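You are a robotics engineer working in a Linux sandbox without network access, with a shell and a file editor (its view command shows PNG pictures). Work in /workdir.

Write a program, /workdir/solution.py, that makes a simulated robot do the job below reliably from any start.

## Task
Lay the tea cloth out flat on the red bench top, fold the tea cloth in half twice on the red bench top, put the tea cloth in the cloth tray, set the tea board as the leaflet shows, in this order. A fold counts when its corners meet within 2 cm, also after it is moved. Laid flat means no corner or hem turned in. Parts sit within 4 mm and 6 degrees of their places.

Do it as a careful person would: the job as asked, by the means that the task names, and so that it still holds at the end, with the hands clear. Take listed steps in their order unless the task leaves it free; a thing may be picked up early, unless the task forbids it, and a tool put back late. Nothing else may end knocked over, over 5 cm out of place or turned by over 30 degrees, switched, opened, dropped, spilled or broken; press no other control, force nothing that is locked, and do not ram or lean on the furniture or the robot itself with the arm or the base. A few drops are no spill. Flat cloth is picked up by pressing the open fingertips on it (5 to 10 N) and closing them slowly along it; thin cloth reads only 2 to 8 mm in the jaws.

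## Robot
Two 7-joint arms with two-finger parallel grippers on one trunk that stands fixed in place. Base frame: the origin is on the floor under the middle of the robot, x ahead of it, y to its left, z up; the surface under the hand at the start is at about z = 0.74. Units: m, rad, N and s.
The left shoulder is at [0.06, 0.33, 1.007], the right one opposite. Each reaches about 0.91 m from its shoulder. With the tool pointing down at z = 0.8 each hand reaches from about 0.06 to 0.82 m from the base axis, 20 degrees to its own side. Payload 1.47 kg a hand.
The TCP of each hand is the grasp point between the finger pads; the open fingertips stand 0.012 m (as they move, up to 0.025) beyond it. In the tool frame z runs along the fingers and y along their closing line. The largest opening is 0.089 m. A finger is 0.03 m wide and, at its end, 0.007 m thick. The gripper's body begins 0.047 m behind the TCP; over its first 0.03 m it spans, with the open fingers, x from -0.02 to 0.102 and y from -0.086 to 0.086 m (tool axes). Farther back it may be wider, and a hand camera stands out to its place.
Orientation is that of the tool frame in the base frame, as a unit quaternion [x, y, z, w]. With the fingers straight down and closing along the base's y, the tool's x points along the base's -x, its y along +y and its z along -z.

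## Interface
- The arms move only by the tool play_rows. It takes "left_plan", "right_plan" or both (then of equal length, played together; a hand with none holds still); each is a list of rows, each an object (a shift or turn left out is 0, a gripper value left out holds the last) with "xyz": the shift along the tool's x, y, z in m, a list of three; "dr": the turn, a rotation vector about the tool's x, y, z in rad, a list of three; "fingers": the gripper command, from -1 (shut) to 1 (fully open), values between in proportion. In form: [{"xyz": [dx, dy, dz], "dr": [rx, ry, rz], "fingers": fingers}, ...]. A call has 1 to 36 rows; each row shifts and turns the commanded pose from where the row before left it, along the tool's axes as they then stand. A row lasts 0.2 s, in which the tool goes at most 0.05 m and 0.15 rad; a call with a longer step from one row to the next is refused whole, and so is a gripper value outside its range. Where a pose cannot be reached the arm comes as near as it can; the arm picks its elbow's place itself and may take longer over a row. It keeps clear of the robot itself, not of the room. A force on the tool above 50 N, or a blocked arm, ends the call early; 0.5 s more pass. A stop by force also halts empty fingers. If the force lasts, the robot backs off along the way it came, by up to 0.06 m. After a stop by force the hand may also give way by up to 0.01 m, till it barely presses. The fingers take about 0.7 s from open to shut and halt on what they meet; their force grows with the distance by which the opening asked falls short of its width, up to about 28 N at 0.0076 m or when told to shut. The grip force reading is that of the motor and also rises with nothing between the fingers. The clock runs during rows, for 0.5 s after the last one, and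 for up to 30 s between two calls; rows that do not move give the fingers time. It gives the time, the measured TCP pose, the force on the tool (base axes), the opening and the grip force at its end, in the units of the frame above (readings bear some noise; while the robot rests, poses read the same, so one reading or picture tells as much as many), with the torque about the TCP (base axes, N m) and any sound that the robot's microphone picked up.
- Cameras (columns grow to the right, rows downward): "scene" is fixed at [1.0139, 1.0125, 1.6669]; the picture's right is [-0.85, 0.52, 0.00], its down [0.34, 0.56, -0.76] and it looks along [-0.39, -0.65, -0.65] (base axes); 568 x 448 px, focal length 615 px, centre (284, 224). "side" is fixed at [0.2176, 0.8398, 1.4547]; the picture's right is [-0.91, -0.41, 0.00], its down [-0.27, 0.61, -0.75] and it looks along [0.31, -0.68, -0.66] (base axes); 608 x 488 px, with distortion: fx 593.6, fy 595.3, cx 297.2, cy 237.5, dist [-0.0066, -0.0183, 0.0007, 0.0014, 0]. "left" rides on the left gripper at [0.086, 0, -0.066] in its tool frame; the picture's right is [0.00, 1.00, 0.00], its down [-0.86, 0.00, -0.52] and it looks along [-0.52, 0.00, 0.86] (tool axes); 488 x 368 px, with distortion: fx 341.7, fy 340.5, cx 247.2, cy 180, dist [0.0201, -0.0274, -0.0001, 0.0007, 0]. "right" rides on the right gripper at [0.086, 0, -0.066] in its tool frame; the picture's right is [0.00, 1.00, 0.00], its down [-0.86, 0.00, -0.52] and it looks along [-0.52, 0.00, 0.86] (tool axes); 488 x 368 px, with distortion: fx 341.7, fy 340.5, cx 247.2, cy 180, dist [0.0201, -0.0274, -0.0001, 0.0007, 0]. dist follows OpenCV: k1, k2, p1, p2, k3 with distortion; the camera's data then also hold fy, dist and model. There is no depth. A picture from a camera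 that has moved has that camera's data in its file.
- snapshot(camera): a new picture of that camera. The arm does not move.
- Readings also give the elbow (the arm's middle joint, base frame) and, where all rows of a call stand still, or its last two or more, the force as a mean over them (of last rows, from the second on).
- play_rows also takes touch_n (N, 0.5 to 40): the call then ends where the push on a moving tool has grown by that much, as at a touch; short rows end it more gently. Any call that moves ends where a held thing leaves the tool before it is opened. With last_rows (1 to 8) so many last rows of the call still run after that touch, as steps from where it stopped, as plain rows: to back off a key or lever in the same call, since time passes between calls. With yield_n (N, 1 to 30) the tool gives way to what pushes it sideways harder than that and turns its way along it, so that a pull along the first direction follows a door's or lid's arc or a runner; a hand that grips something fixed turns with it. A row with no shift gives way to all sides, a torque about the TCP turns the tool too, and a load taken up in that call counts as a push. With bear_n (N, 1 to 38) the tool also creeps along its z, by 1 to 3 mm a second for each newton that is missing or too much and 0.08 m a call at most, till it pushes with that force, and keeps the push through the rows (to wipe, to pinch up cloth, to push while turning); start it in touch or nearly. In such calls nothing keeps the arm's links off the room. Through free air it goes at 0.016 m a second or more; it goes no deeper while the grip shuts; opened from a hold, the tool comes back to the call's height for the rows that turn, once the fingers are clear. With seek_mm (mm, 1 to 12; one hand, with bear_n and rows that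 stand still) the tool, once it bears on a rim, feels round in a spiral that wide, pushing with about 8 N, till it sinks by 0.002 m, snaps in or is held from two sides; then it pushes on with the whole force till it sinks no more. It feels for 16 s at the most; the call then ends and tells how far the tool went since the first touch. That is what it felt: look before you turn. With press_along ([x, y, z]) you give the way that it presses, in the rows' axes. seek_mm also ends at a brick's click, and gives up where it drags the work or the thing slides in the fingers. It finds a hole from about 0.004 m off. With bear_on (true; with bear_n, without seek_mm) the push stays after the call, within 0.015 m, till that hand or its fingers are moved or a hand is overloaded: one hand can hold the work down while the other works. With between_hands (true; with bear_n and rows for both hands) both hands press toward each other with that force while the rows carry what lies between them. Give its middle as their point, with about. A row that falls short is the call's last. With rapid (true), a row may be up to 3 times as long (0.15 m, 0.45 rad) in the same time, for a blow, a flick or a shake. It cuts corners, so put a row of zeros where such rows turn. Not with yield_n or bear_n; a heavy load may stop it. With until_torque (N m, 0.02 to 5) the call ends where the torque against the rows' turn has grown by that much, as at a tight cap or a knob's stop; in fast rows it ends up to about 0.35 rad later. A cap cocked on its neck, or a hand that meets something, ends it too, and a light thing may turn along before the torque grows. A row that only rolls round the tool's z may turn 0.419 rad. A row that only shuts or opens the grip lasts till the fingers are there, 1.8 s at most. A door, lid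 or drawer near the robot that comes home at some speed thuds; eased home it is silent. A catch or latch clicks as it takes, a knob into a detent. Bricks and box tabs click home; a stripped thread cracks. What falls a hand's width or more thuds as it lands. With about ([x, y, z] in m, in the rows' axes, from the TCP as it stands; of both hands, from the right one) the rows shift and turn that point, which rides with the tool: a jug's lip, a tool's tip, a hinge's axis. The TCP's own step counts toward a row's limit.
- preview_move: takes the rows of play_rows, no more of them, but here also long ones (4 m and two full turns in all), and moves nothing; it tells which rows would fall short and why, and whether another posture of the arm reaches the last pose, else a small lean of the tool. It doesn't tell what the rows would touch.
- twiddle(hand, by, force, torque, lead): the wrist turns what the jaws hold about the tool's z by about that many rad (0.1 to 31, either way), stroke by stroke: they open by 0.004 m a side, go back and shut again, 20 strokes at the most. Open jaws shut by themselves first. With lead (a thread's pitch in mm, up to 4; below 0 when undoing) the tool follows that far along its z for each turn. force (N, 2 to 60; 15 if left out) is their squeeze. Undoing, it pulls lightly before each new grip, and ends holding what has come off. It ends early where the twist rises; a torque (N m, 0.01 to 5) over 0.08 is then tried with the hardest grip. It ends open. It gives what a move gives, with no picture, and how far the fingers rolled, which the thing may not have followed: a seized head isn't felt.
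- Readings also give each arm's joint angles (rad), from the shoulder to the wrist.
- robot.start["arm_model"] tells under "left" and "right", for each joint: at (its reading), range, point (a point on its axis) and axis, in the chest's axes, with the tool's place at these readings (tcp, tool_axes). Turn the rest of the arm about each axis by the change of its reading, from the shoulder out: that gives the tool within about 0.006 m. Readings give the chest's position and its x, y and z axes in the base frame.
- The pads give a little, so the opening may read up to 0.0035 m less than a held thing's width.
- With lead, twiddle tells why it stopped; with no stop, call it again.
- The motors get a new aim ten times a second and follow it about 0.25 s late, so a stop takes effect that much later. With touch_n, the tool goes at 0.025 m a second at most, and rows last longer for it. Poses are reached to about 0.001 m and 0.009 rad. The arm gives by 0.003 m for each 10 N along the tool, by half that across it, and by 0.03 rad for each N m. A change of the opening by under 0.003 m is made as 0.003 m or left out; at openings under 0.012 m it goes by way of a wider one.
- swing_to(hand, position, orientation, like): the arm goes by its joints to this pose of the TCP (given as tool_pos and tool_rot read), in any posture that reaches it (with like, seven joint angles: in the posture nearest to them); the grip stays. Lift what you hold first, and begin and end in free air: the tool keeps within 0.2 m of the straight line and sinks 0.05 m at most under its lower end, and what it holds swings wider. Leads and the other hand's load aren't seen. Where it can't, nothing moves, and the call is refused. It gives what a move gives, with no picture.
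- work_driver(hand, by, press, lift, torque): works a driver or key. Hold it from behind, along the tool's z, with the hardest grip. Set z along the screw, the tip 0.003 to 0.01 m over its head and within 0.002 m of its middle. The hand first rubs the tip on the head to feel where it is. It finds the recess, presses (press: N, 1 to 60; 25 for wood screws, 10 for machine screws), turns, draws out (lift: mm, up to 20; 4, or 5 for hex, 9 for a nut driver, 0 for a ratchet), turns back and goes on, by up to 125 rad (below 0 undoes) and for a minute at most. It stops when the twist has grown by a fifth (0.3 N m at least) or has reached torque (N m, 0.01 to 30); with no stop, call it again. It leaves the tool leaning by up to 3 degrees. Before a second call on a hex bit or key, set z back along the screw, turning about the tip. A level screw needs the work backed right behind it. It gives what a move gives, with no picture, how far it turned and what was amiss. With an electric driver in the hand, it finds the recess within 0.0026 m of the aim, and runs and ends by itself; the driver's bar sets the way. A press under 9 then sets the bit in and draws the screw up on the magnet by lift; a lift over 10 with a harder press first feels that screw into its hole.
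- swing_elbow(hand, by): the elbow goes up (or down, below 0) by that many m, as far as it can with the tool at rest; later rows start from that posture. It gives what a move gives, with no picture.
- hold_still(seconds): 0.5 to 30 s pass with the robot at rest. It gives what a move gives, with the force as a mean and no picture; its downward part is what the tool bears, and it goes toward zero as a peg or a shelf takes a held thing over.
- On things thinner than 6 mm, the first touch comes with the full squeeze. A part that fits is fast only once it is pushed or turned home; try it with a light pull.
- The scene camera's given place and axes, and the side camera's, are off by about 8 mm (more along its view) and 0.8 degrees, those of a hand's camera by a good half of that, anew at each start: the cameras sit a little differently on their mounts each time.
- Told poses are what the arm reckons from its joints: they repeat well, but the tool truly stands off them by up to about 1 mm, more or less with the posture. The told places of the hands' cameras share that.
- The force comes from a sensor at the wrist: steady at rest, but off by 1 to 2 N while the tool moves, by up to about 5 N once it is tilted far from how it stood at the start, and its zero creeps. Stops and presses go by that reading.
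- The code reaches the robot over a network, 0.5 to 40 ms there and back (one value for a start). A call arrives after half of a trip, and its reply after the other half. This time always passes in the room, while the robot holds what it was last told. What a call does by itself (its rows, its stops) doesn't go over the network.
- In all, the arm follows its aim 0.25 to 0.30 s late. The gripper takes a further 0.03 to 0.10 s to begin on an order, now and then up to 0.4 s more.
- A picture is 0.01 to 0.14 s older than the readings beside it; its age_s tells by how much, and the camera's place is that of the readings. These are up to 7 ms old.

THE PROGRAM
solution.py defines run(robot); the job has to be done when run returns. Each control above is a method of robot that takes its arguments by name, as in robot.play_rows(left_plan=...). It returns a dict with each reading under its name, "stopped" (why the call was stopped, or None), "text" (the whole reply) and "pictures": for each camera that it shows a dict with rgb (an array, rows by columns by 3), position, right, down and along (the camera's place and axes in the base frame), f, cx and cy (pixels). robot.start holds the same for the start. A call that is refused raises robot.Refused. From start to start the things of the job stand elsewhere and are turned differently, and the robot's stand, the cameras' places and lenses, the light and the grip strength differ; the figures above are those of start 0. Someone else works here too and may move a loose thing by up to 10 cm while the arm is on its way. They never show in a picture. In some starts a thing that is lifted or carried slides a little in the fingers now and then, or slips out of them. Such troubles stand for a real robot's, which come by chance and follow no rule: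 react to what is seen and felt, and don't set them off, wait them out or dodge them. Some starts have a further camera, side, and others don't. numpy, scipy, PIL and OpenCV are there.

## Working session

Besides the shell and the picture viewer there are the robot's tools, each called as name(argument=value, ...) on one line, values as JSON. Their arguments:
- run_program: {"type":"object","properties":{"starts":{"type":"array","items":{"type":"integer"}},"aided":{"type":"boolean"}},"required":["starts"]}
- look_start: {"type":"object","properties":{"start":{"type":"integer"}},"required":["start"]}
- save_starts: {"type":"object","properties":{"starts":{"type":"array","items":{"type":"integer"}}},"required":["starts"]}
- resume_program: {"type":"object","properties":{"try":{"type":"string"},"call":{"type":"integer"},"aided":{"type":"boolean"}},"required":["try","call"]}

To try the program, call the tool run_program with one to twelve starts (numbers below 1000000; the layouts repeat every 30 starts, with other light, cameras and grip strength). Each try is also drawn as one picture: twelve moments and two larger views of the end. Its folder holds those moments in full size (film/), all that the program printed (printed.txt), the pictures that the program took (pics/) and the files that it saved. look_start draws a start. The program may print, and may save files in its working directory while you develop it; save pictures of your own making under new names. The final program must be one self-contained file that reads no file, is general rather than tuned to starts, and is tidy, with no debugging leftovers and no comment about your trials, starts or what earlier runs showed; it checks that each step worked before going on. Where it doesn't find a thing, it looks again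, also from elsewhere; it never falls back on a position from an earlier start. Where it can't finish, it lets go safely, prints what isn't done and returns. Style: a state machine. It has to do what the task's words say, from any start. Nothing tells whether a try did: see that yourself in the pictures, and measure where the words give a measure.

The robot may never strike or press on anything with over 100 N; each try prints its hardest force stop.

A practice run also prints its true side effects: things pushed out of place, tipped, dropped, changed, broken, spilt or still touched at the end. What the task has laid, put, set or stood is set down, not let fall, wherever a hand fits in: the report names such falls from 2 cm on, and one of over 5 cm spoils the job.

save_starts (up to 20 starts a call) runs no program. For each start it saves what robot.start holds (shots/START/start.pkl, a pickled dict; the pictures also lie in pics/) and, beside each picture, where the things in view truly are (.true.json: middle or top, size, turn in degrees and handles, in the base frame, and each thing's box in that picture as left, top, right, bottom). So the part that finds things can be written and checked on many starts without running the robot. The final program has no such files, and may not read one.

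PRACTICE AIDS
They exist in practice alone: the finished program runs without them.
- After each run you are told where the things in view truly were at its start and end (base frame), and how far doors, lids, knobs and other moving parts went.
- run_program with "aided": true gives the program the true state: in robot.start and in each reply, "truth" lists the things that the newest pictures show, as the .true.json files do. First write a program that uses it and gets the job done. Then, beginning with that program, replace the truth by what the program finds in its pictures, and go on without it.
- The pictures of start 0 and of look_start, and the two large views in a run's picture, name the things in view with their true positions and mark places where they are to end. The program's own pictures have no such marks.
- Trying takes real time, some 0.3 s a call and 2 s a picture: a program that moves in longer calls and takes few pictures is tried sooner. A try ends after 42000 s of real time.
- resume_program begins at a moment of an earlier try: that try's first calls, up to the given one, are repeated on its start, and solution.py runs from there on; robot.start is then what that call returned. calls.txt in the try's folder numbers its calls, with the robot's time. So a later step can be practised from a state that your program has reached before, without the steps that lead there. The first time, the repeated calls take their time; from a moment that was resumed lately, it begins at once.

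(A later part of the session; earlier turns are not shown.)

```bash
cd /workdir; sed -n 175,355p dev/m_bench.py; cat dev/x_dbg.py
```

```text
        self.loose, self.seated = [], {}
        self.surveys = 0

    def survey(self):
        """Looks over the whole bench with both hands' cameras; if parts are missing, once more from other places."""
        arms, views = self.arms, []
        for _ in range(2):
            aside = np.array([(0, 0), (0.05, 0.07), (-0.02, 0.12)][self.surveys % 3])
            self.surveys += 1
            for ys, xs in (((0.32, -0.3), (0.36, 0.53, 0.7)), ((0.64, 0.02), (0.7, 0.53, 0.36))):
                for x in xs:
                    arms.move({hand: view_pose(above(aside + [x, y], 0), 0.5, PI, hand=hand) for hand, y in zip(HANDS, ys)}, width=OPEN)
                    views += [arms.view(hand) for hand in HANDS]
            if self.outline(views)[1][0] < -0.58:
                for x in (0.38, 0.66):
                    arms.move({"right": view_pose(above([x, -0.56], 0), 0.5, PI, hand="right")})
                    views.append(arms.view("right"))
            self.read(views)
            arms.rest["right"] = pose_at("right", [0.49, max(self.ends[0] - 0.04, -0.55), 1.08], PI)
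            arms.park(HANDS)
            dbg(log, "survey", len(self.loose), len(self.seated))
            if len(self.loose) + len(self.seated) >= len(SEATS):
                return

    def outline(self, views):
        """The bench's near edge, and its ends."""
        bare = largest(ndimage.binary_opening(colour_maps(views)[1] > 0.6, iterations=2))
        rows, columns = np.flatnonzero(bare.sum(1) > 60), np.flatnonzero(bare.sum(0) > 25)
        if not len(rows) or not len(columns):
            raise Trouble("the bench is not in view")
        return MAP.low[0] + MAP.cell * rows[0], MAP.low[1] + MAP.cell * columns[[0, -1]]

    def read(self, views):
        cells = MAP.points()
        seen, bare, board, tray = colour_maps(views)
        self.near, self.ends = self.outline(views)
        self.top = (cells[..., 0] >= self.near) & (cells[..., 1] >= self.ends[0]) & (cells[..., 1] <= self.ends[1])
        taken = self.top & (bare < 0.6)
        found = find_box(board * self.top, BOARD_SIZE, 0.25), find_box(tray * self.top, TRAY_SIZE, 0.25) or self.tray
        if None in found:
            raise Trouble("the board or the tray is not in view")
        self.take_board(found[0])
        self.tray = found[1]
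        taken &= (self.board.distance(cells) > 0.012) & (self.tray.distance(cells) > 0.012)
        self.leaflet = find_box(taken * np.where(seen > 0, 1.0, 0.5), LEAFLET_SIZE, 0.35) or Box(np.array([2.0, 0]), 0, LEAFLET_SIZE)
        taken &= self.leaflet.distance(cells) > 0.012
        self.loose = []
        for part in sorted((part for view in views for part in find_parts(view)), key=lambda part: part.doubt):
            if (part.doubt < 7 and self.near - 0.02 < part.at[0] < 0.87
                    and self.leaflet.distance(part.at) > 0 and self.board.distance(part.at) > 0
                    and all(norm(part.at - other.at) > 0.035 for other in self.loose)
                    and sum(other.kind is part.kind for other in self.loose) < part.kind.count):
                self.loose.append(part)
                taken &= norm(cells - part.at) > part.kind.radius + 0.008
        self.clutter = ndimage.binary_opening(taken & (seen > 0), iterations=2)
        self.heap = largest(self.clutter & (cells[..., 0] < 0.86))

    def heap_middle(self):
        """The middle of the largest thing that is none of those known, or None."""
        return MAP.points()[self.heap].mean(0) if self.heap.sum() * MAP.cell ** 2 > 0.004 else None

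    def open_cells(self, grid, parts=True):
        """The cells of the bench top on which nothing known stands."""
        cells = grid.points()
        free = self.inset(cells) > 0.004
        for box in (self.board, self.tray, self.leaflet):
            free &= box.distance(cells) > 0.008
        for part in self.loose if parts else ():
            free &= norm(cells - part.at) > part.kind.radius + 0.012
        return free

    def choose_zone(self):
        """Picks the work place for the cloth, and the place of its first fold."""
        cells, free = MAP.points(), self.open_cells(MAP, False)
        costs = 8 * np.maximum(0.2 - MAP.cell * ndimage.distance_transform_cdt(free, "chessboard"), 0)
        costs += 3 * np.maximum(0.24 - self.leaflet.distance(cells), 0) + norm((cells - [0.48, 0]) * [0.6, 1])
        costs += 3 * np.maximum(cells[..., 1] - 0.08, 0)
        for hand in HANDS:
            costs += 4 * np.maximum(reach(hand, cells + [0.15, SIDE[hand] * 0.06]) - 0.71, 0)
        for part in self.loose:
            costs += 0.03 * (abs(cells - part.at).max(-1) < 0.25)
        self.zone = cells[np.unravel_index(np.argmin(costs), costs.shape)]
        ahead = ~free & (abs(cells[..., 1] - self.zone[1]) < 0.16) & (cells[..., 0] > self.zone[0])
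        self.far = cells[ahead][:, 0].min(initial=1.0)
        self.fold = np.array([max(self.near + 0.16, min(self.far - 0.2, 0.47)), self.zone[1]])
        self.track = self.tow_track(self.fold + [-0.129, 0.074], 0, 1)

    def out_of_way(self, points):
        """How far points are from where the cloth and the hands need room."""
        heap = self.zone if self.heap_middle() is None else self.heap_middle()
        boxes = (Box(self.zone, 0, np.array([0.49, 0.53])), Box(self.fold - [0.035, 0.25], 0, np.array([0.24, 0.2])),
                 Box((heap + self.zone) / 2, angle_of(heap - self.zone), np.array([norm(heap - self.zone), 0.28])))
        return np.min([box.distance(points) for box in boxes] + [self.off_track(points)], axis=0)

    def off_track(self, points):
        """How far parts at these points are from the way of the folded cloth to the tray."""
        places, yaws = self.track
        middles = np.vstack([places + far * np.c_[np.cos(yaws), np.sin(yaws)] for far in (0.04, 0.11)])
        return spatial.KDTree(middles[self.tray.distance(middles) > -0.02]).query(points)[0] - 0.135

    def tow_track(self, tail, yaw, heed):
        """A smooth way along which the folded cloth can be drawn into the tray: places of its trailing edge, and headings.
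        The more heed it takes of the parts, the further it goes round them."""
        share = np.linspace(0, 1, 36)[:, None]
        weights = np.hstack([(1 - share) ** 3, 3 * share * (1 - share) ** 2, 3 * share ** 2 * (1 - share), share ** 3])
        outline = np.array([(x, y) for x in (0, 0.05, 0.1, 0.15) for y in (-0.075, 0, 0.075)])
        options = []
        for side, askew, first, last in product(range(4), (-0.12, 0, 0.12), *[(0.04, 0.07, 0.1, 0.14, 0.2, 0.28, 0.38)] * 2):
            inward = heading(self.tray.yaw + side * PI / 2 + askew)
            end = self.tray.centre - (0.063 - 0.05 * abs(askew)) * inward
            places = weights @ np.array([tail, tail + first * heading(yaw), end - last * inward, end])
            steps = np.gradient(places, axis=0)
            yaws = np.unwrap(np.r_[yaw, np.arctan2(steps[1:, 1], steps[1:, 0])])
            ways = np.c_[np.cos(yaws), np.sin(yaws)]
            cloth = places[:, None] + outline[:, :1] * ways[:, None] + outline[:, 1:] * ways[:, None, ::-1] * [-1, 1]
            lengths, bends = norm(np.diff(places, axis=0)), abs(np.diff(yaws))
            options.append((lengths.sum() + 0.1 * bends.sum() + 2 * np.maximum(bends - lengths / 0.11, 0).sum() + 1.5 * abs(askew)
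                            + 0.5 * (yaws[np.argmax(self.tray.distance(cloth).min(1) < 0)] - yaws[-1] + askew) ** 2
                            + 30 * max(0.012 - self.board.distance(cloth).min(), 0) + 40 * max(0.03 - self.leaflet.distance(cloth).min(), 0)
                            + 30 * max(-self.inset(cloth).min() - 0.01, 0) + heed * sum(max(0.055 - norm(cloth - part.at).min(), 0) for part in self.loose)
                            + 8 * max(abs(reach("left", places + 0.11 * ways) - 0.5).max() - 0.22, 0), places, yaws))
        return min(options, key=lambda option: option[0])[1:]

    def find_tray(self):
        self.arms.move({"left": view_pose(above(self.tray.centre - [0.03, 0], 0), 0.45, PI, hand="left")}, width=OPEN)
        tray = find_box(colour_maps([self.arms.view("left")])[3] * self.top, TRAY_SIZE, 0.25)
        if tray is None:
            raise Trouble("the tray is not where it was")
        self.tray = tray

    def surroundings(self, points, skip=()):
        """The level distance from points to each thing on the bench, and the things' heights."""
        parts = [part for part in self.loose + list(self.seated.values()) if part not in skip]
        discs = [[*part.at, part.kind.radius, part.base + part.kind.rim + 0.008 * (part.kind is LID)] for part in parts]
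        discs += [[*part.at, LID.width / 2, part.base + LID.height] for part in parts if part.kind is LID]
        discs += [[*cell, 0.014, 0.06 if cell[0] < 0.85 else 0.15] for cell in MAP.points()[::4, ::4][self.clutter[::4, ::4]]]
        discs = np.array(discs + [[2, 0, 0, 0]])
        points = np.asarray(points)[..., :2]
        boxes = [(self.board, BOARD_TOP), (self.tray, TRAY_TOP)] + [
            (self.leaflet._replace(size=LEAFLET_SIZE * [1, 1 - low]), LEAFLET_TOP * (low + 0.25)) for low in (0, 0.25, 0.5, 0.75)]
        distances = np.concatenate([norm(points[..., None, :] - discs[:, :2]) - discs[:, 2],
                                    np.stack([box.distance(points) for box, _ in boxes], -1)], -1)
        return distances, np.r_[discs[:, 3], [height for _, height in boxes]]

    def gaps(self, poses, width, skip=()):
        """The room that a hand has at each pose."""
        shape = hand_shape(width)
        centres = placed(poses, shape)
        distances, heights = self.surroundings(centres, skip)
        return (np.hypot(np.maximum(distances, 0), np.maximum(centres[..., 2:] - BENCH_Z - heights, 0)).min(-1) - shape[:, 3]).min(-1)

    def inset(self, points):
        """How far points are within the edges of the bench top."""
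        return np.minimum(points[..., 0] - self.near, np.minimum(points[..., 1] - self.ends[0], self.ends[1] - points[..., 1]))

    def take_board(self, box):
        """Keeps a newly seen place of the board, the same way round as before."""
        flip = self.board is not None and np.cos(box.yaw - self.board.yaw) < 0
        self.board = box._replace(yaw=wrap(box.yaw + PI * flip))
        for seat, part in self.seated.items():
            part.at = self.place_of(seat)

    def place_of(self, seat):
        return self.board.place(RECESSES[seat.recess, :2])

    def board_pose(self, height, turn=0.0, tilt=0.28):
        """A pose with the left camera over the board, so that it sees none of its sides."""
        yaw = easy_yaw("left", self.board.centre) + turn
        pose = np.r_[0, 0, 0, yaw, -tilt * heading(yaw)]
        pose[:3] = above(self.board.centre - 0.05 * heading(yaw), BOARD_TOP + height) - rotation(pose) @ CAMERA_AT
        return pose

    def calibrate(self):
        """Finds how the left camera sits on its mount, and which way round the board lies."""
        arms, views = self.arms, []
        for height, turn, tilt in ((0.4, 0, 0.3), (0.4, 1.5, 0.4), (0.22, 1.5, 0.2), (0.22, 0, 0.2), (0.22, -1.5, 0.2), (0.4, -1.5, 0.4)):
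            arms.move({"left": self.board_pose(height, turn, tilt)}, width=OPEN)
            views.append(arms.view("left"))
        arms.park(["left"])
        board, arms.mounts["left"] = fit_board(views, self.board, np.zeros(6), True)
        self.board = max((board, board._replace(yaw=wrap(board.yaw + PI))), key=lambda box: recess_darkness(views[0], box).sum())
NAME = {'tasting cup': 'cup', 'brewing pot': 'pot', 'tea strainer': 'strainer', 'pot lid': 'lid', 'leaf caddy': 'caddy'}
def dbg(f, *args): return f(*args)
def save_o(im):
    save_o.n += 1; cv2.imwrite('o%02d.png' % save_o.n, im)
save_o.n = 0
def cl(a):
    t = truth(a.shot, 'tea cloth')
    if t: log('   cloth', np.array(t[0]['own_corners']).tolist(), 'open', t[0]['lies_open'], 'top', t[0]['top_z'])
    return np.array(t[0]['own_corners']) if t else None
def st(a, tag, hs=HANDS):
    l = a.last
    log('  ', tag, *[f"| {h[0]} {a.tip(h)} w{l[h+'_width']}" for h in hs], (l['stopped'] or '')[:20])
def scene(a):
    a.shot = a.robot.snapshot(camera='scene'); return cl(a)
def true_part(a, kind, at):
    T = [t for t in a.shot.get('truth', []) if NAME.get(t['name']) == kind.name]
    return min(T, key=lambda t: norm(np.array(t['centre'][:2]) - at)) if T else None
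def part_error(a, part, tag, fresh=False):
    if fresh: save_o(a.view('left' if a.pose('left')[2] < 1 else 'right').rgb[..., ::-1])
    t = true_part(a, part.kind, part.at)
    if not fresh and (not t or norm(part.at - t['centre'][:2]) < 0.002): return
    log(' ', part.kind.name, part.at, tag, t and (np.round(1000 * (part.at - t['centre'][:2]), 1), t['tilt'], t['foot_top_z']), 't', a.last['time'])
def held_error(a, part, at):
    v = a.view('left'); t = true_part(a, part.kind, at); save_o(v.rgb[..., ::-1])
    pickle.dump((v.__dict__, part.kind.name, at, a.pose('left'), a.shot.get('truth')), open('held%02d.pkl' % save_o.n, 'wb'))
    log('   held', t and (np.round(1000 * (t['centre'][:2] - at), 1), t['tilt'], t['foot_top_z']), 'q', np.round(a.last['left_joint angles'], 1))
def show_sight(self, v, s, G):
    a = self.arms; t = truth(a.shot, 'tea cloth'); C = np.array(t[0]['own_corners']) if t else None
    pickle.dump((v.__dict__, G.low, t), open('sight%02d.pkl' % (save_o.n + 1), 'wb'))
    im = v.plan(G, BENCH_Z + 0.002)[0][::-1, ::-1, ::-1].copy()
    def px(p): return tuple(np.round(np.array(G.shape) - 1 - (p[:2] - G.low) / G.cell).astype(int)[::-1].tolist())
    for k in s.corners:
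        for e, l in k.hems: cv2.line(im, px(k.at), px(k.at + e * l), (0, 255, 0) if k.skew < 0.22 else (255, 128, 0), 1)
    if C is not None:
        for k, q in enumerate(C): cv2.circle(im, px(q), 4, (0, 255, 255), 1); cv2.putText(im, str(k), px(q + 0.005), 0, 0.5, (0, 255, 255), 1)
        t = truth(a.shot, 'tea cloth')[0]
        cv2.putText(im, 'open %.2f top %.3f A %.2f' % (t['lies_open'], t['top_z'], s.area / .295 ** 2), (5, 390), 0, 0.6, (0, 255, 255), 1)
    mm = lambda x: np.round(1000 * np.asarray(x)).astype(int)
    save_o(im); log('  o%d' % save_o.n, 'sides', mm(s.sides), 'area %.3f' % (s.area / .295 ** 2), 'cuts', mm(s.cuts), 'dent', mm(s.dent()), 'true', C is not None and (t['lies_open'], mm(norm(C - np.roll(C, 1, 0))), mm(norm(C[:2] - C[2:]))))
    if C is not None and norm(C - C[0]).max() < 0.08: spread(a, '     ')
def check_tip(self, views, tip):
    a = self.arms; t = truth(a.shot, 'tea cloth'); C = np.array(t[0]['own_corners']) if t else None
    check_tip.n += 1
    pickle.dump(([(v.__dict__, p) for v, p in views], tip, C, self.bench.zone), open('tip%d.pkl' % check_tip.n, 'wb'))
    if C is None or tip is None: return tip
    p = views[-1][1]; C = (C - hung_at(p, np.zeros(3))) @ Rot.from_euler('z', p[3]).as_matrix(); c = C[np.argmin(norm(C - tip))]; log('tip', tip, 'err', tip - c, 'depths', np.sort(-C[:, 2]))
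    return tip
check_tip.n = 0
def pick_pairs(self, sight, pairs, skip):
    t = truth(self.arms.shot, 'tea cloth') if hasattr(self.arms, 'shot') else None
    if not t: return pairs
    C = np.array(t[0]['own_corners'])[:, :2]
    log('pairs', skip, [['%d/%d' % (np.argmin(norm(C - c)), 1000 * norm(C - c).min()) for c in p] for p in pairs])
    return pairs
def stow_depth(d): return d
def fold_path(path, length): return path
def variant():
    f = '/workdir/dev/variant.txt'; n = int(open(f).read())
    if 'runs' in os.getcwd(): open(f, 'w').write(str(n + 1))
    log('variant', n); return n
def spread(a, tag=''):
    t = truth(a.shot, 'tea cloth')
    if not t: return log(tag, 'not seen')
    C = np.array(t[0]['own_corners']); D = C[:, None] - C[None]
    log(tag, 'max2d %.0f max3d %.0f' % (1000 * norm(D[..., :2]).max(), 1000 * norm(D).max()), np.round(1000 * (C - [*C.mean(0)[:2], .74])).astype(int).tolist(), 'top', t[0]['top_z'])
def side_shot(a, h, tag=''):
    v = a.view(h); spread(a, tag); save_o(cv2.resize(v.rgb[:300, 60:428, ::-1], (400, 326)))
def top_shot(a, h, p, tag='', d=0.3):
    a.move({h: view_pose(above(p, 0), d, PI, hand=h)}, width=OPEN); v = a.view(h); spread(a, tag)
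    G = Grid(np.asarray(p) - 0.13, np.asarray(p) + 0.13, 0.0008); im = v.plan(G, BENCH_Z + 0.005)[0][::-1, ::-1, ::-1].copy()
    for t in truth(a.shot, 'tea cloth'):
        for k, q in enumerate(np.array(t['own_corners'])):
            q = v.ground(v.project(q), BENCH_Z + 0.005); px = tuple(np.round(np.array(G.shape) - 1 - (q[:2] - G.low) / G.cell).astype(int)[::-1].tolist())
            cv2.circle(im, px, 2, (0, 255, 255), -1); cv2.putText(im, str(k), (px[0] + 3, px[1] - 3), 0, 0.4, (0, 255, 255), 1)
    save_o(im); return v
def scene_spread(a, tag):
    a.shot = a.robot.snapshot(camera='scene'); spread(a, tag)
def trouble_log(job, e):
    a = job.arms; log('TROUBLE', e, a.pose('left')[:3], a.pose('right')[:3], 'call', a.robot.n)
    if not isinstance(e, Trouble):
        import traceback; log(traceback.format_exc()[-700:])
def save_board(P, v):
    pickle.dump((v.__dict__, tuple(P.bench.board), P.arms.shot.get('truth')), open('board%02d.pkl' % len(P.bench.seated), 'wb'))
def corner_shots(job, sight, tag):
    a = job.arms; t = truth(a.shot, 'tea cloth')
    if not t or not CORNER_SHOTS: return
    C = np.array(t[0]['own_corners']); c = sight.quad[np.argmin(norm(sight.quad - C.mean(0)[:2]))]; out = []
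    for turn in (0, 0.6, -0.6):
        yaw = angle_of(sight.centre - c) + turn; p = view_pose(above(c, 0.008), 0.17, yaw, -0.2 if turn else 0.3)
        if in_reach('left', p) and job.bench.gaps([p], OPEN)[0] > 0.02:
            a.move({'left': [a.pose('left') * [1, 1, 0, 1, 1, 1] + [0, 0, 1, 0, 0, 0], p * [1, 1, 0, 1, 1, 1] + [0, 0, 1, 0, 0, 0], p]}); v = a.view('left'); out.append((v.__dict__, truth(a.shot, 'tea cloth')))
    a.move({'left': a.pose('left') * [1, 1, 0, 1, 1, 1] + [0, 0, 1.03, 0, 0, 0]})
    pickle.dump((out, sight.quad, C), open('corner_%s%02d.pkl' % (tag, save_o.n), 'wb'))
class Counted:
    """Counts the calls, so that the log names resume points."""
    def __init__(self, robot): self.robot, self.start, self.Refused, self.n = robot, robot.start, robot.Refused, 0
    def __getattr__(self, name):
        def call(**k):
            self.n += 1
            r = getattr(self.robot, name)(**k)
            if 'right_elbow' in r and r['right_elbow'][1] < -0.47: log('ELBOW', self.n, np.array(r['right_elbow']), np.array(r['right_joint angles'][:3]), np.array(r['right_tool_pos']))
            return r
        return call
def flat_state(x):
    if isinstance(x, Part): return ('Part', x.kind.name, x.at, x.base)
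    if isinstance(x, Box): return ('Box',) + tuple(x)
    if isinstance(x, list): return [flat_state(y) for y in x]
    if isinstance(x, dict): return {SEATS.index(k): flat_state(y) for k, y in x.items()}
    return x
def full_state(x):
    if isinstance(x, list): return [full_state(y) for y in x]
    if isinstance(x, dict): return {SEATS[k]: full_state(y) for k, y in x.items()}
    if isinstance(x, tuple) and not isinstance(x[0], str): return x
    if isinstance(x, tuple) and x[0] == 'Part': return Part([k for k in KINDS if k.name == x[1]][0], *x[2:])
    if isinstance(x, tuple) and x[0] == 'Box': return Box(*x[1:])
    return x
def enter(job, state):
    import time
    a = job.arms; log('>', state, 'call', a.robot.n, 't', a.last['time'], 'wall', int(time.time() - enter.t0))
    keep = {k: v for k, v in job.__dict__.items() if isinstance(v, (str, int, float, np.ndarray, dict))}
    pickle.dump((state, a.robot.n, a.mounts, a.rest, {k: flat_state(v) for k, v in job.bench.__dict__.items() if k != 'arms'}, keep), open('state%.1f.pkl' % a.last['time'], 'wb'))
    if job.done >= globals().get('STOP_DONE', 9) or state in STOP_AT or a.last['time'] - enter.__dict__.setdefault('s0', a.last['time']) > CAP: raise SystemExit
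import time, glob
enter.t0 = time.time(); log('clock', time.strftime('%H:%M:%S'))
def restore(job, state):
    t = job.arms.last['time']
    if t < 1: return state
    F = sorted(glob.glob('/workdir/runs/*_start%d/state*.pkl' % START), key=lambda f: (round(abs(float(f.split('state')[-1][:-4]) - t), 1), f))
    state, job.arms.robot.n, job.arms.mounts, job.arms.rest, B, keep = pickle.load(open(F[0], 'rb')); log('restored', F[0], t)
    job.bench.__dict__.update({k: full_state(v) for k, v in B.items()}); job.__dict__.update(keep); job.tries = Counter(take_up=1); job.lately = Counter(); job.bench.seated = job.bench.seated or {}; job.bench.__dict__.setdefault('track', job.bench.tow_track(job.bench.fold + [-0.129, 0.074], 0, 1))
    global STOP_AT; STOP_AT = RESUMED_STOP; globals().get('on_resume', id)(job)
    return RESUME.get(state, state)
def run(robot):
    try: Job(Counted(robot)).work()
    except SystemExit: pass
    except Exception:
        import traceback; log(traceback.format_exc()[-900:])
def stow_profile(to_go, h, l): return h, l
def stow_moves(self, poses, to_go): self.arms.move({'left': poses[1:]}, step=0.02)
def right_shot(a, p, tag, yaw=1.0, d=0.3):
    a.move({'right': view_pose(above(p, 0.01), d, yaw, -0.45, 'right')}, width=OPEN); v = a.view('right'); spread(a, tag)
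    c = v.project(above(p, 0.01)).astype(int).clip([130, 100], [358, 268]); save_o(cv2.resize(v.rgb[c[1] - 100:c[1] + 100, c[0] - 130:c[0] + 130, ::-1], (520, 400), interpolation=cv2.INTER_CUBIC))
def tow_sides(b): return range(4)
```

```bash
cd /workdir; cat dev/seq.sh dev/pics.sh dev/chk3.py; for s in 330 344; do echo == $s; grep -vE "^   cloth|pairs|survey|ELBOW" runs/107_start$s/printed.txt | awk '/> judge/{f=1} f' | cut -c1-190 | tail -n 75; done
```

```text
#!/bin/bash
# seq.sh PREFIX : compact state sequence of each run
cd /workdir; python3 - $1 <<'Q'
import sys,glob,re
for d in sorted(glob.glob('runs/%s_*'%sys.argv[1])):
    out=[];wall=0;last=None
    for l in open(d+'/log.txt'):
        if l.startswith('>'):
            w=l.split(); wall=w[-1]; s=w[1]
            k={'judge':'','clear':'c','hang':'h','take_up':'UP','open_kite':'K','lay_anew':'A','smooth':'S','draw_hem':'D','slide_heap':'sl','tow':'t','sweep':'W','turn_over':'TURN','set_board':'b','wake':''}.get(s,s)
            if k: out.append(k+('@'+w[3] if s in('fold','stow','turn_over') else ''))
            last=s
        elif l.startswith('TROUBLE'): out.append('!'+('' if 'let_go' in l else '('+' '.join(l.split()[2:5])+')'))
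        elif last=='judge' and ' sides ' in l:
            m=re.search(r'(o\d+) .*area +([\d.]+).*true \(?([\w.]+)',l); out.append('[%s %s]'%(m[1],m[3]))
        elif 'max2d' in l and l.startswith('   '): out.append('<'+l.split()[1]+'>')
        elif l.startswith('zone'): out.append(l.strip()[4:].split('parts')[0])
    print(d[-3:],'wall',wall,' '.join(out).replace('c c','cc').replace('c c','cc').replace('h h','hh').replace('h h','hh'))
Q
#!/bin/bash
# pics.sh cols scale RUN:first-last ... : montage of o*.png
cd /workdir; python3 - "$@" <<'Q'
import sys,glob,os,numpy as np; sys.path.insert(0,'/workdir/dev'); from mont import mont
cols=int(sys.argv[1]); F=[];L=[]
for a in sys.argv[3:]:
    r,n=a.split(':'); p,s=r.split('.'); d=glob.glob('runs/%s_start%s*'%(p,s))[0]; N=[]
    for x in n.split(','):
        x=[int(y) for y in x.split('-')]; N+=range(x[0],x[-1]+1)
    for k in N:
        f=d+'/o%02d.png'%k
        if os.path.exists(f): F.append(f); L.append('%s o%d'%(s,k))
mont(F,'view/a.png',cols,float(sys.argv[2]),L)
Q
import sys; sys.path.insert(0,'/workdir/dev')
exec(open('/workdir/dev/hems.py').read())
A={(d[-3:],k):(d,k,B) for d,k,B in judge_sights('runs/%s_*'%sys.argv[1])}; out=[]
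for a in sys.argv[2:]:
  for k in a.split(':')[1].split(','):
    d,k,B=A[a.split(':')[0],int(k)]
    v,G,s,t=load(d,k,B)
    b=Bench(None); b.__dict__.update({k:(Box(*x[1:]) if isinstance(x,tuple) and isinstance(x[0],str) and x[0]=='Box' else x) for k,x in B.items()})
    b.loose=[Part([k for k in KINDS if k.name==x[1]][0],*x[2:]) for x in B['loose']]
    b.seated={}; sp=Spreader(None,b); g=sp.hem_grips(s)
    im=v.plan(G,BENCH_Z+.002)[0][::-1,::-1,::-1].copy()
    def px(p): return tuple(np.round(np.array(G.shape) - 1 - (p[:2] - G.low) / G.cell).astype(int)[::-1].tolist())
    for n,(grips,trail) in list(enumerate(g[:2]))[::-1]:
        for h,(p,w,y) in grips.items():
            c=(0,255,0) if n==0 else (255,200,0)
            cv2.circle(im,px(p),4,c,-1); cv2.line(im,px(p),px(p+w*.06),c,2); cv2.putText(im,h[0]+'%+d'%trail,px(p+w*.06),0,.6,c,2)
    if t:
        for q in np.array(t['own_corners']): cv2.circle(im,px(q),3,(0,255,255),1)
    cv2.putText(im,'%s %d %.2f n%d'%(d[-3:],k,s.open_share(),len(g)),(35,50),0,.6,(255,255,255),1); out.append(im[30:370,30:370])
out+=[0*out[0]]*(-len(out)%5)
cv2.imwrite('view/a.png',np.vstack([np.hstack(out[i:i+5]) for i in range(0,len(out),5)]))
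== 330
== 344
```

```bash
cd /workdir; bash dev/seq.sh 107; for s in 330 344; do echo == $s; grep -vE "^   cloth|pairs|survey|ELBOW|pressed|drawn|pulled|^hem" runs/107_start$s/log.txt | cut -c1-170 | tail -n 44; done
```

```text
330 wall 1724  [.525 .   ] near .325 far .8  cccccc [o1 0.29] D [o2 0.33] D [o3 0.29] D [o4 0.4] A [o5 0.45] A [o6 0.63] t [o7 0.68] t [o8 0.68] A !(pinchholds no) [o9 0.61] t [o10 0.78] t [o11 0.83] S [o12 0.82] A [o13 0.86] t [o14 0.86] S [o15 0.81] S [o16 0.84] A [o17 0.78] t [o18 0.84] S [o19 0.83] S
332 wall 1571  [.505 .   ] near .175 far .74  cccccc [o1 0.22] sl [o2 0.25] D [o3 0.42] A [o4 0.55] D [o5 0.61] t [o6 0.71] t [o7 0.76] t [o8 0.81] S [o9 0.88] sl [o10 0.88] sl [o11 0.88] S [o12 0.9] t [o13 0.94] S [o14 1.0] fold@338 <10> stow@390 <10> judge_tray <12> survey
333 wall 1544  [ .46  -.135] near .275 far .65  ccccccc !(left hand fell) ! survey cc [o1 0.21] sl [o2 0.24] D [o3 0.4] D [o4 0.53] A [o5 0.83] S [o6 0.96] S [o7 0.98] S [o8 0.94] t [o9 0.96] A [o10 0.93] S [o11 0.24] sl [o12 0.41] D [o13 0.48] D [o14 0.51] A [o15 0.69] t
334 wall 1448  [ .48  -.135] near .225 far .74  ccccc !(move was stopped:) survey ccc [o1 0.27] D [o2 0.49] A [o3 0.8] S [o4 0.89] S [o5 0.92] S [o6 0.93] t [o7 0.96] S [o8 0.99] fold@364 <13> stow@414 <13> judge_tray <12> survey
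336 wall 2283  [ .575 -.02 ] near .375 far .825  ccccccccc [o1 0.26] sl [o2 0.29] D [o3 0.45] A [o4 0.89] S [o5 0.89] t [o6 0.9] A [o7 0.92] S [o8 0.91] t [o9 0.91] A [o10 0.92] S [o11 0.95] S [o12 0.99] fold@412 <6> stow@463 <6> judge_tray <10> UP h K
338 wall 1330  [ .46  -.015] near .225 far .715  ccccc [o1 0.21] D [o2 0.29] D [o3 0.32] D [o4 0.33] D [o5 0.41] A [o6 0.75] t [o7 0.76] t [o8 0.99] S [o9 0.98] S [o10 1.0] fold@288 <5> stow@341 <5> judge_tray <21> survey
339 wall 1203  [ .525 -.05 ] near .325 far .755  cccccc !(move was stopped:) survey cc [o1 0.2] D [o2 0.31] D [o3 0.5] A [o4 0.91] S [o5 1.0] fold@294 <4> stow@346 <4> judge_tray <8> survey
340 wall 1708  [.48  .005] near .22 far .705  cccccccc [o1 0.28] D [o2 0.56] A [o3 0.85] S [o4 0.81] t [o5 0.83] A [o6 0.83] S [o7 0.84] S [o8 0.89] S [o9 0.89] A [o10 0.95] S [o11 0.99] fold@392 <8> stow@444 <8> judge_tray <10> survey
342 wall 1359  [.48 .02] near .27 far .71  cc !(grip on the) survey cccccccc [o1 0.28] sl [o2 0.32] D [o3 0.49] A [o4 0.92] S [o5 0.97] S [o6 0.98] fold@341 <8> stow@393 <8> judge_tray <17> survey
343 wall 1466  [.48 .03] near .275 far .7  ccc !(grip on the) survey cccccc [o1 0.24] sl [o2 0.29] D [o3 0.49] A [o4 0.95] S [o5 0.96] A [o6 0.97] S [o7 0.98] S [o8 1.0] fold@368 <4> stow@420 <4> judge_tray <30> survey
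344 wall 1547  [.48 .  ] near .275 far .755  cc !(grip on the) survey cccccc [o1 0.22] sl [o2 0.24] D [o3 0.43] A [o4 0.76] t [o5 0.8] S [o6 0.81] A !(pinchholds no) [o7 0.8] S [o8 0.84] S [o9 0.83] A !(pinchholds no) [o10 0.8] sl [o11 0.83] S [o12 0.86] t [o13 0.86] S [o14 0.84] A [o15 0.81] S [o16 0.83] S
345 wall 1557  [.39 .03] near .17 far .615  cc !(grip on the) survey cccccccc [o1 0.19] sl [o2 0.29] D [o3 0.45] A [o4 0.94] S [o5 0.98] A [o6 0.96] S [o7 0.99] S [o8 1.0] fold@388 <6> stow@440 <6> judge_tray <6> survey
== 330
> tow call 279 t 552.8 wall 889
tow [-.244 -.97 ] .14170364189585394 ['right'] blunt [.618 .    .728 .   ] short [1.5 1.5 1.5 1.5]
> judge call 287 t 572.5 wall 919
  o10 sides [307 258 261 232] area .795 cuts [ 8  9  3 10] dent 22 true (0.78 array([211 214 286 235]) array([360 304]))
> tow call 291 t 581.2 wall 926
tow [.275 .961] .11302853908639096 ['left'] blunt [.199 .247 .    .322] short [1.5   .546 1.5   .546]
> judge call 299 t 600.7 wall 954
  o11 sides [298 266 285 233] area .838 cuts [ 2  6 13 11] dent 13 true (0.83 array([267 211 280 233]) array([351 353]))
> smooth call 303 t 608.6 wall 960
> judge call 323 t 652.1 wall 1051
  o12 sides [285 261 288 237] area .827 cuts [ 6 10  2  7] dent 4 true (0.82 array([274 211 284 233]) array([358 355]))
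> lay_anew call 327 t 661.2 wall 1058
   held | l [.478 .117 .763] w0.0028 | r [ .422 -.031  .762] w0.0113 
stretch .1521613989535011 .18666901395025667
> judge call 343 t 699.8 wall 1184
  o13 sides [254 288 264 291] area .866 cuts [ 3  4  5 11] dent 6 true (0.86 array([279 245 280 230]) array([371 362]))
> tow call 347 t 707.8 wall 1190
tow [1.    .029] .08710403553017143 ['left'] blunt [.    .    .    .453] short [.271 1.5   .271 1.5  ]
> judge call 355 t 728.2 wall 1222
  o14 sides [251 287 271 290] area .866 cuts [ 3  4  8 10] dent 13 true (0.86 array([271 215 282 231]) array([346 363]))
straighten left [-1.29  -.183  .618] [.42  .579 1.081]
> smooth call 360 t 740.9 wall 1232
straighten right [ .391  .778 -.11 ] [ .693 -.116  .893]
> judge call 382 t 789.3 wall 1321
  o15 sides [241 283 255 284] area .817 cuts [ 4 12  7  5] dent 5 true (0.81 array([282 228 283 230]) array([374 352]))
> smooth call 386 t 798.0 wall 1328
straighten right [ .461  .663 -.162] [ .663 -.112  .892]
> judge call 408 t 849.1 wall 1407
  o16 sides [247 291 259 289] area .852 cuts [4 6 7 4] dent 5 true (0.84 array([285 225 290 232]) array([365 370]))
> lay_anew call 412 t 858.7 wall 1414
   held | l [.65  .107 .762] w0.0039 | r [ .66  -.05   .759] w0.0108 
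stretch .15425412459109064 .18529970568671317
> judge call 428 t 898.7 wall 1536
  o17 sides [236 272 263 278] area .788 cuts [11  8 -4 10] dent 10 true (0.78 array([281 181 284 234]) array([365 333]))
> tow call 432 t 907.5 wall 1542
tow [-.037 -.999] .09374579398092266 ['right'] blunt [.436 .194 .    .3  ] short [1.022 1.5   1.022 1.5  ]
> judge call 440 t 924.7 wall 1565
  o18 sides [302 260 281 240] area .843 cuts [7 1 0 3] dent 5 true (0.84 array([283 228 292 238]) array([372 368]))
> smooth call 444 t 932.7 wall 1570
> judge call 464 t 978.0 wall 1642
  o19 sides [288 258 288 243] area .843 cuts [6 8 3 3] dent 4 true (0.83 array([291 238 288 233]) array([381 366]))
> smooth call 468 t 988.2 wall 1650
straighten right [ .333  .7   -.155] [ .693 -.183  .891]
> judge call 490 t 1040.2 wall 1724
== 344
straighten right [.62  .939 .262] [.611 .181 .9  ]
straighten left [-1.283 -.164  .613] [.421 .581 1.079]
> judge call 318 t 552.8 wall 746
  o7 sides [234 291 251 278] area .802 cuts [4 8 6 9] dent 4 true (0.8 array([276 195 295 205]) array([353 344]))
> smooth call 322 t 561.0 wall 752
straighten right [.361 .777 .112] [ .666 -.053  .892]
> judge call 344 t 609.4 wall 837
  o8 sides [246 295 250 293] area .849 cuts [6 6 1 5] dent 3 true (0.84 array([291 203 296 213]) array([363 356]))
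> smooth call 348 t 618.2 wall 844
> judge call 368 t 664.9 wall 921
  o9 sides [242 287 247 297] area .833 cuts [3 4 7 5] dent 4 true (0.83 array([294 204 291 209]) array([355 361]))
> lay_anew call 372 t 673.0 wall 928
   held | l [.467 .197 .764] w0.0041 | r [.637 .188 .763] w0.0 
TROUBLE the pinch holds no cloth [.467 .197 .788] [.631 .183 .786] call 379
straighten right [.623 .955 .223] [.63  .183 .9  ]
> judge call 386 t 704.2 wall 986
  o10 sides [234 293 253 274] area .801 cuts [3 4 6 2] dent 3 true (0.8 array([276 198 296 208]) array([345 356]))
> slide_heap call 390 t 712.1 wall 992
slide [-.066 -.083] .10557847939338307
> judge call 398 t 733.2 wall 1022
  o11 sides [241 294 262 278] area .834 cuts [4 5 5 0] dent 3 true (0.83 array([279 205 296 230]) array([349 371]))
> smooth call 402 t 742.6 wall 1029
> judge call 422 t 784.0 wall 1122
  o12 sides [246 294 258 291] area .859 cuts [3 7 3 4] dent 4 true (0.86 array([293 206 295 233]) array([361 372]))
straighten left [-1.271 -.178  .597] [.418 .581 1.081]
> tow call 427 t 794.0 wall 1130
tow [-.165 -.986] .07146539369574725 ['right'] blunt [.    .125 .    .   ] short [.134 1.5   .134 1.5  ]
> judge call 435 t 812.1 wall 1157
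  o13 sides [245 293 268 288] area .867 cuts [3 8 3 3] dent 3 true (0.86 array([288 205 295 234]) array([360 369]))
> smooth call 439 t 821.0 wall 1164
straighten right [ .122 -.606  .545] [ .29  -.148  .893]
> judge call 461 t 869.4 wall 1245
  o14 sides [248 287 253 295] area .850 cuts [2 7 2 4] dent 3 true (0.84 array([293 206 291 226]) array([361 366]))
> lay_anew call 465 t 878.1 wall 1252
   held | l [.369 .08  .764] w0.0092 | r [.536 .052 .761] w0.0052 
stretch .16674271541413455 .187451401798814
> judge call 481 t 919.2 wall 1386
  o15 sides [242 295 257 271] area .816 cuts [ 2  9 -1  3] dent 7 true (0.81 array([276 198 296 213]) array([349 355]))
> smooth call 485 t 928.0 wall 1393
straighten right [ .024 -.122  .503] [ .411 -.123  .893]
> judge call 507 t 973.1 wall 1470
  o16 sides [288 253 293 243] area .841 cuts [10  2  3  2] dent 4 true (0.83 array([295 202 292 225]) array([359 367]))
> smooth call 511 t 981.8 wall 1477
> judge call 531 t 1027.0 wall 1547
```

```bash
cd /workdir; bash dev/pics.sh 4 0.9 107.344:3-6,8,9,14,15; cp view/a.png view/b.png; python3 dev/chk3.py 107 330:8,12,16 344:6,9,14 340:5
```

```text
(no output)
```

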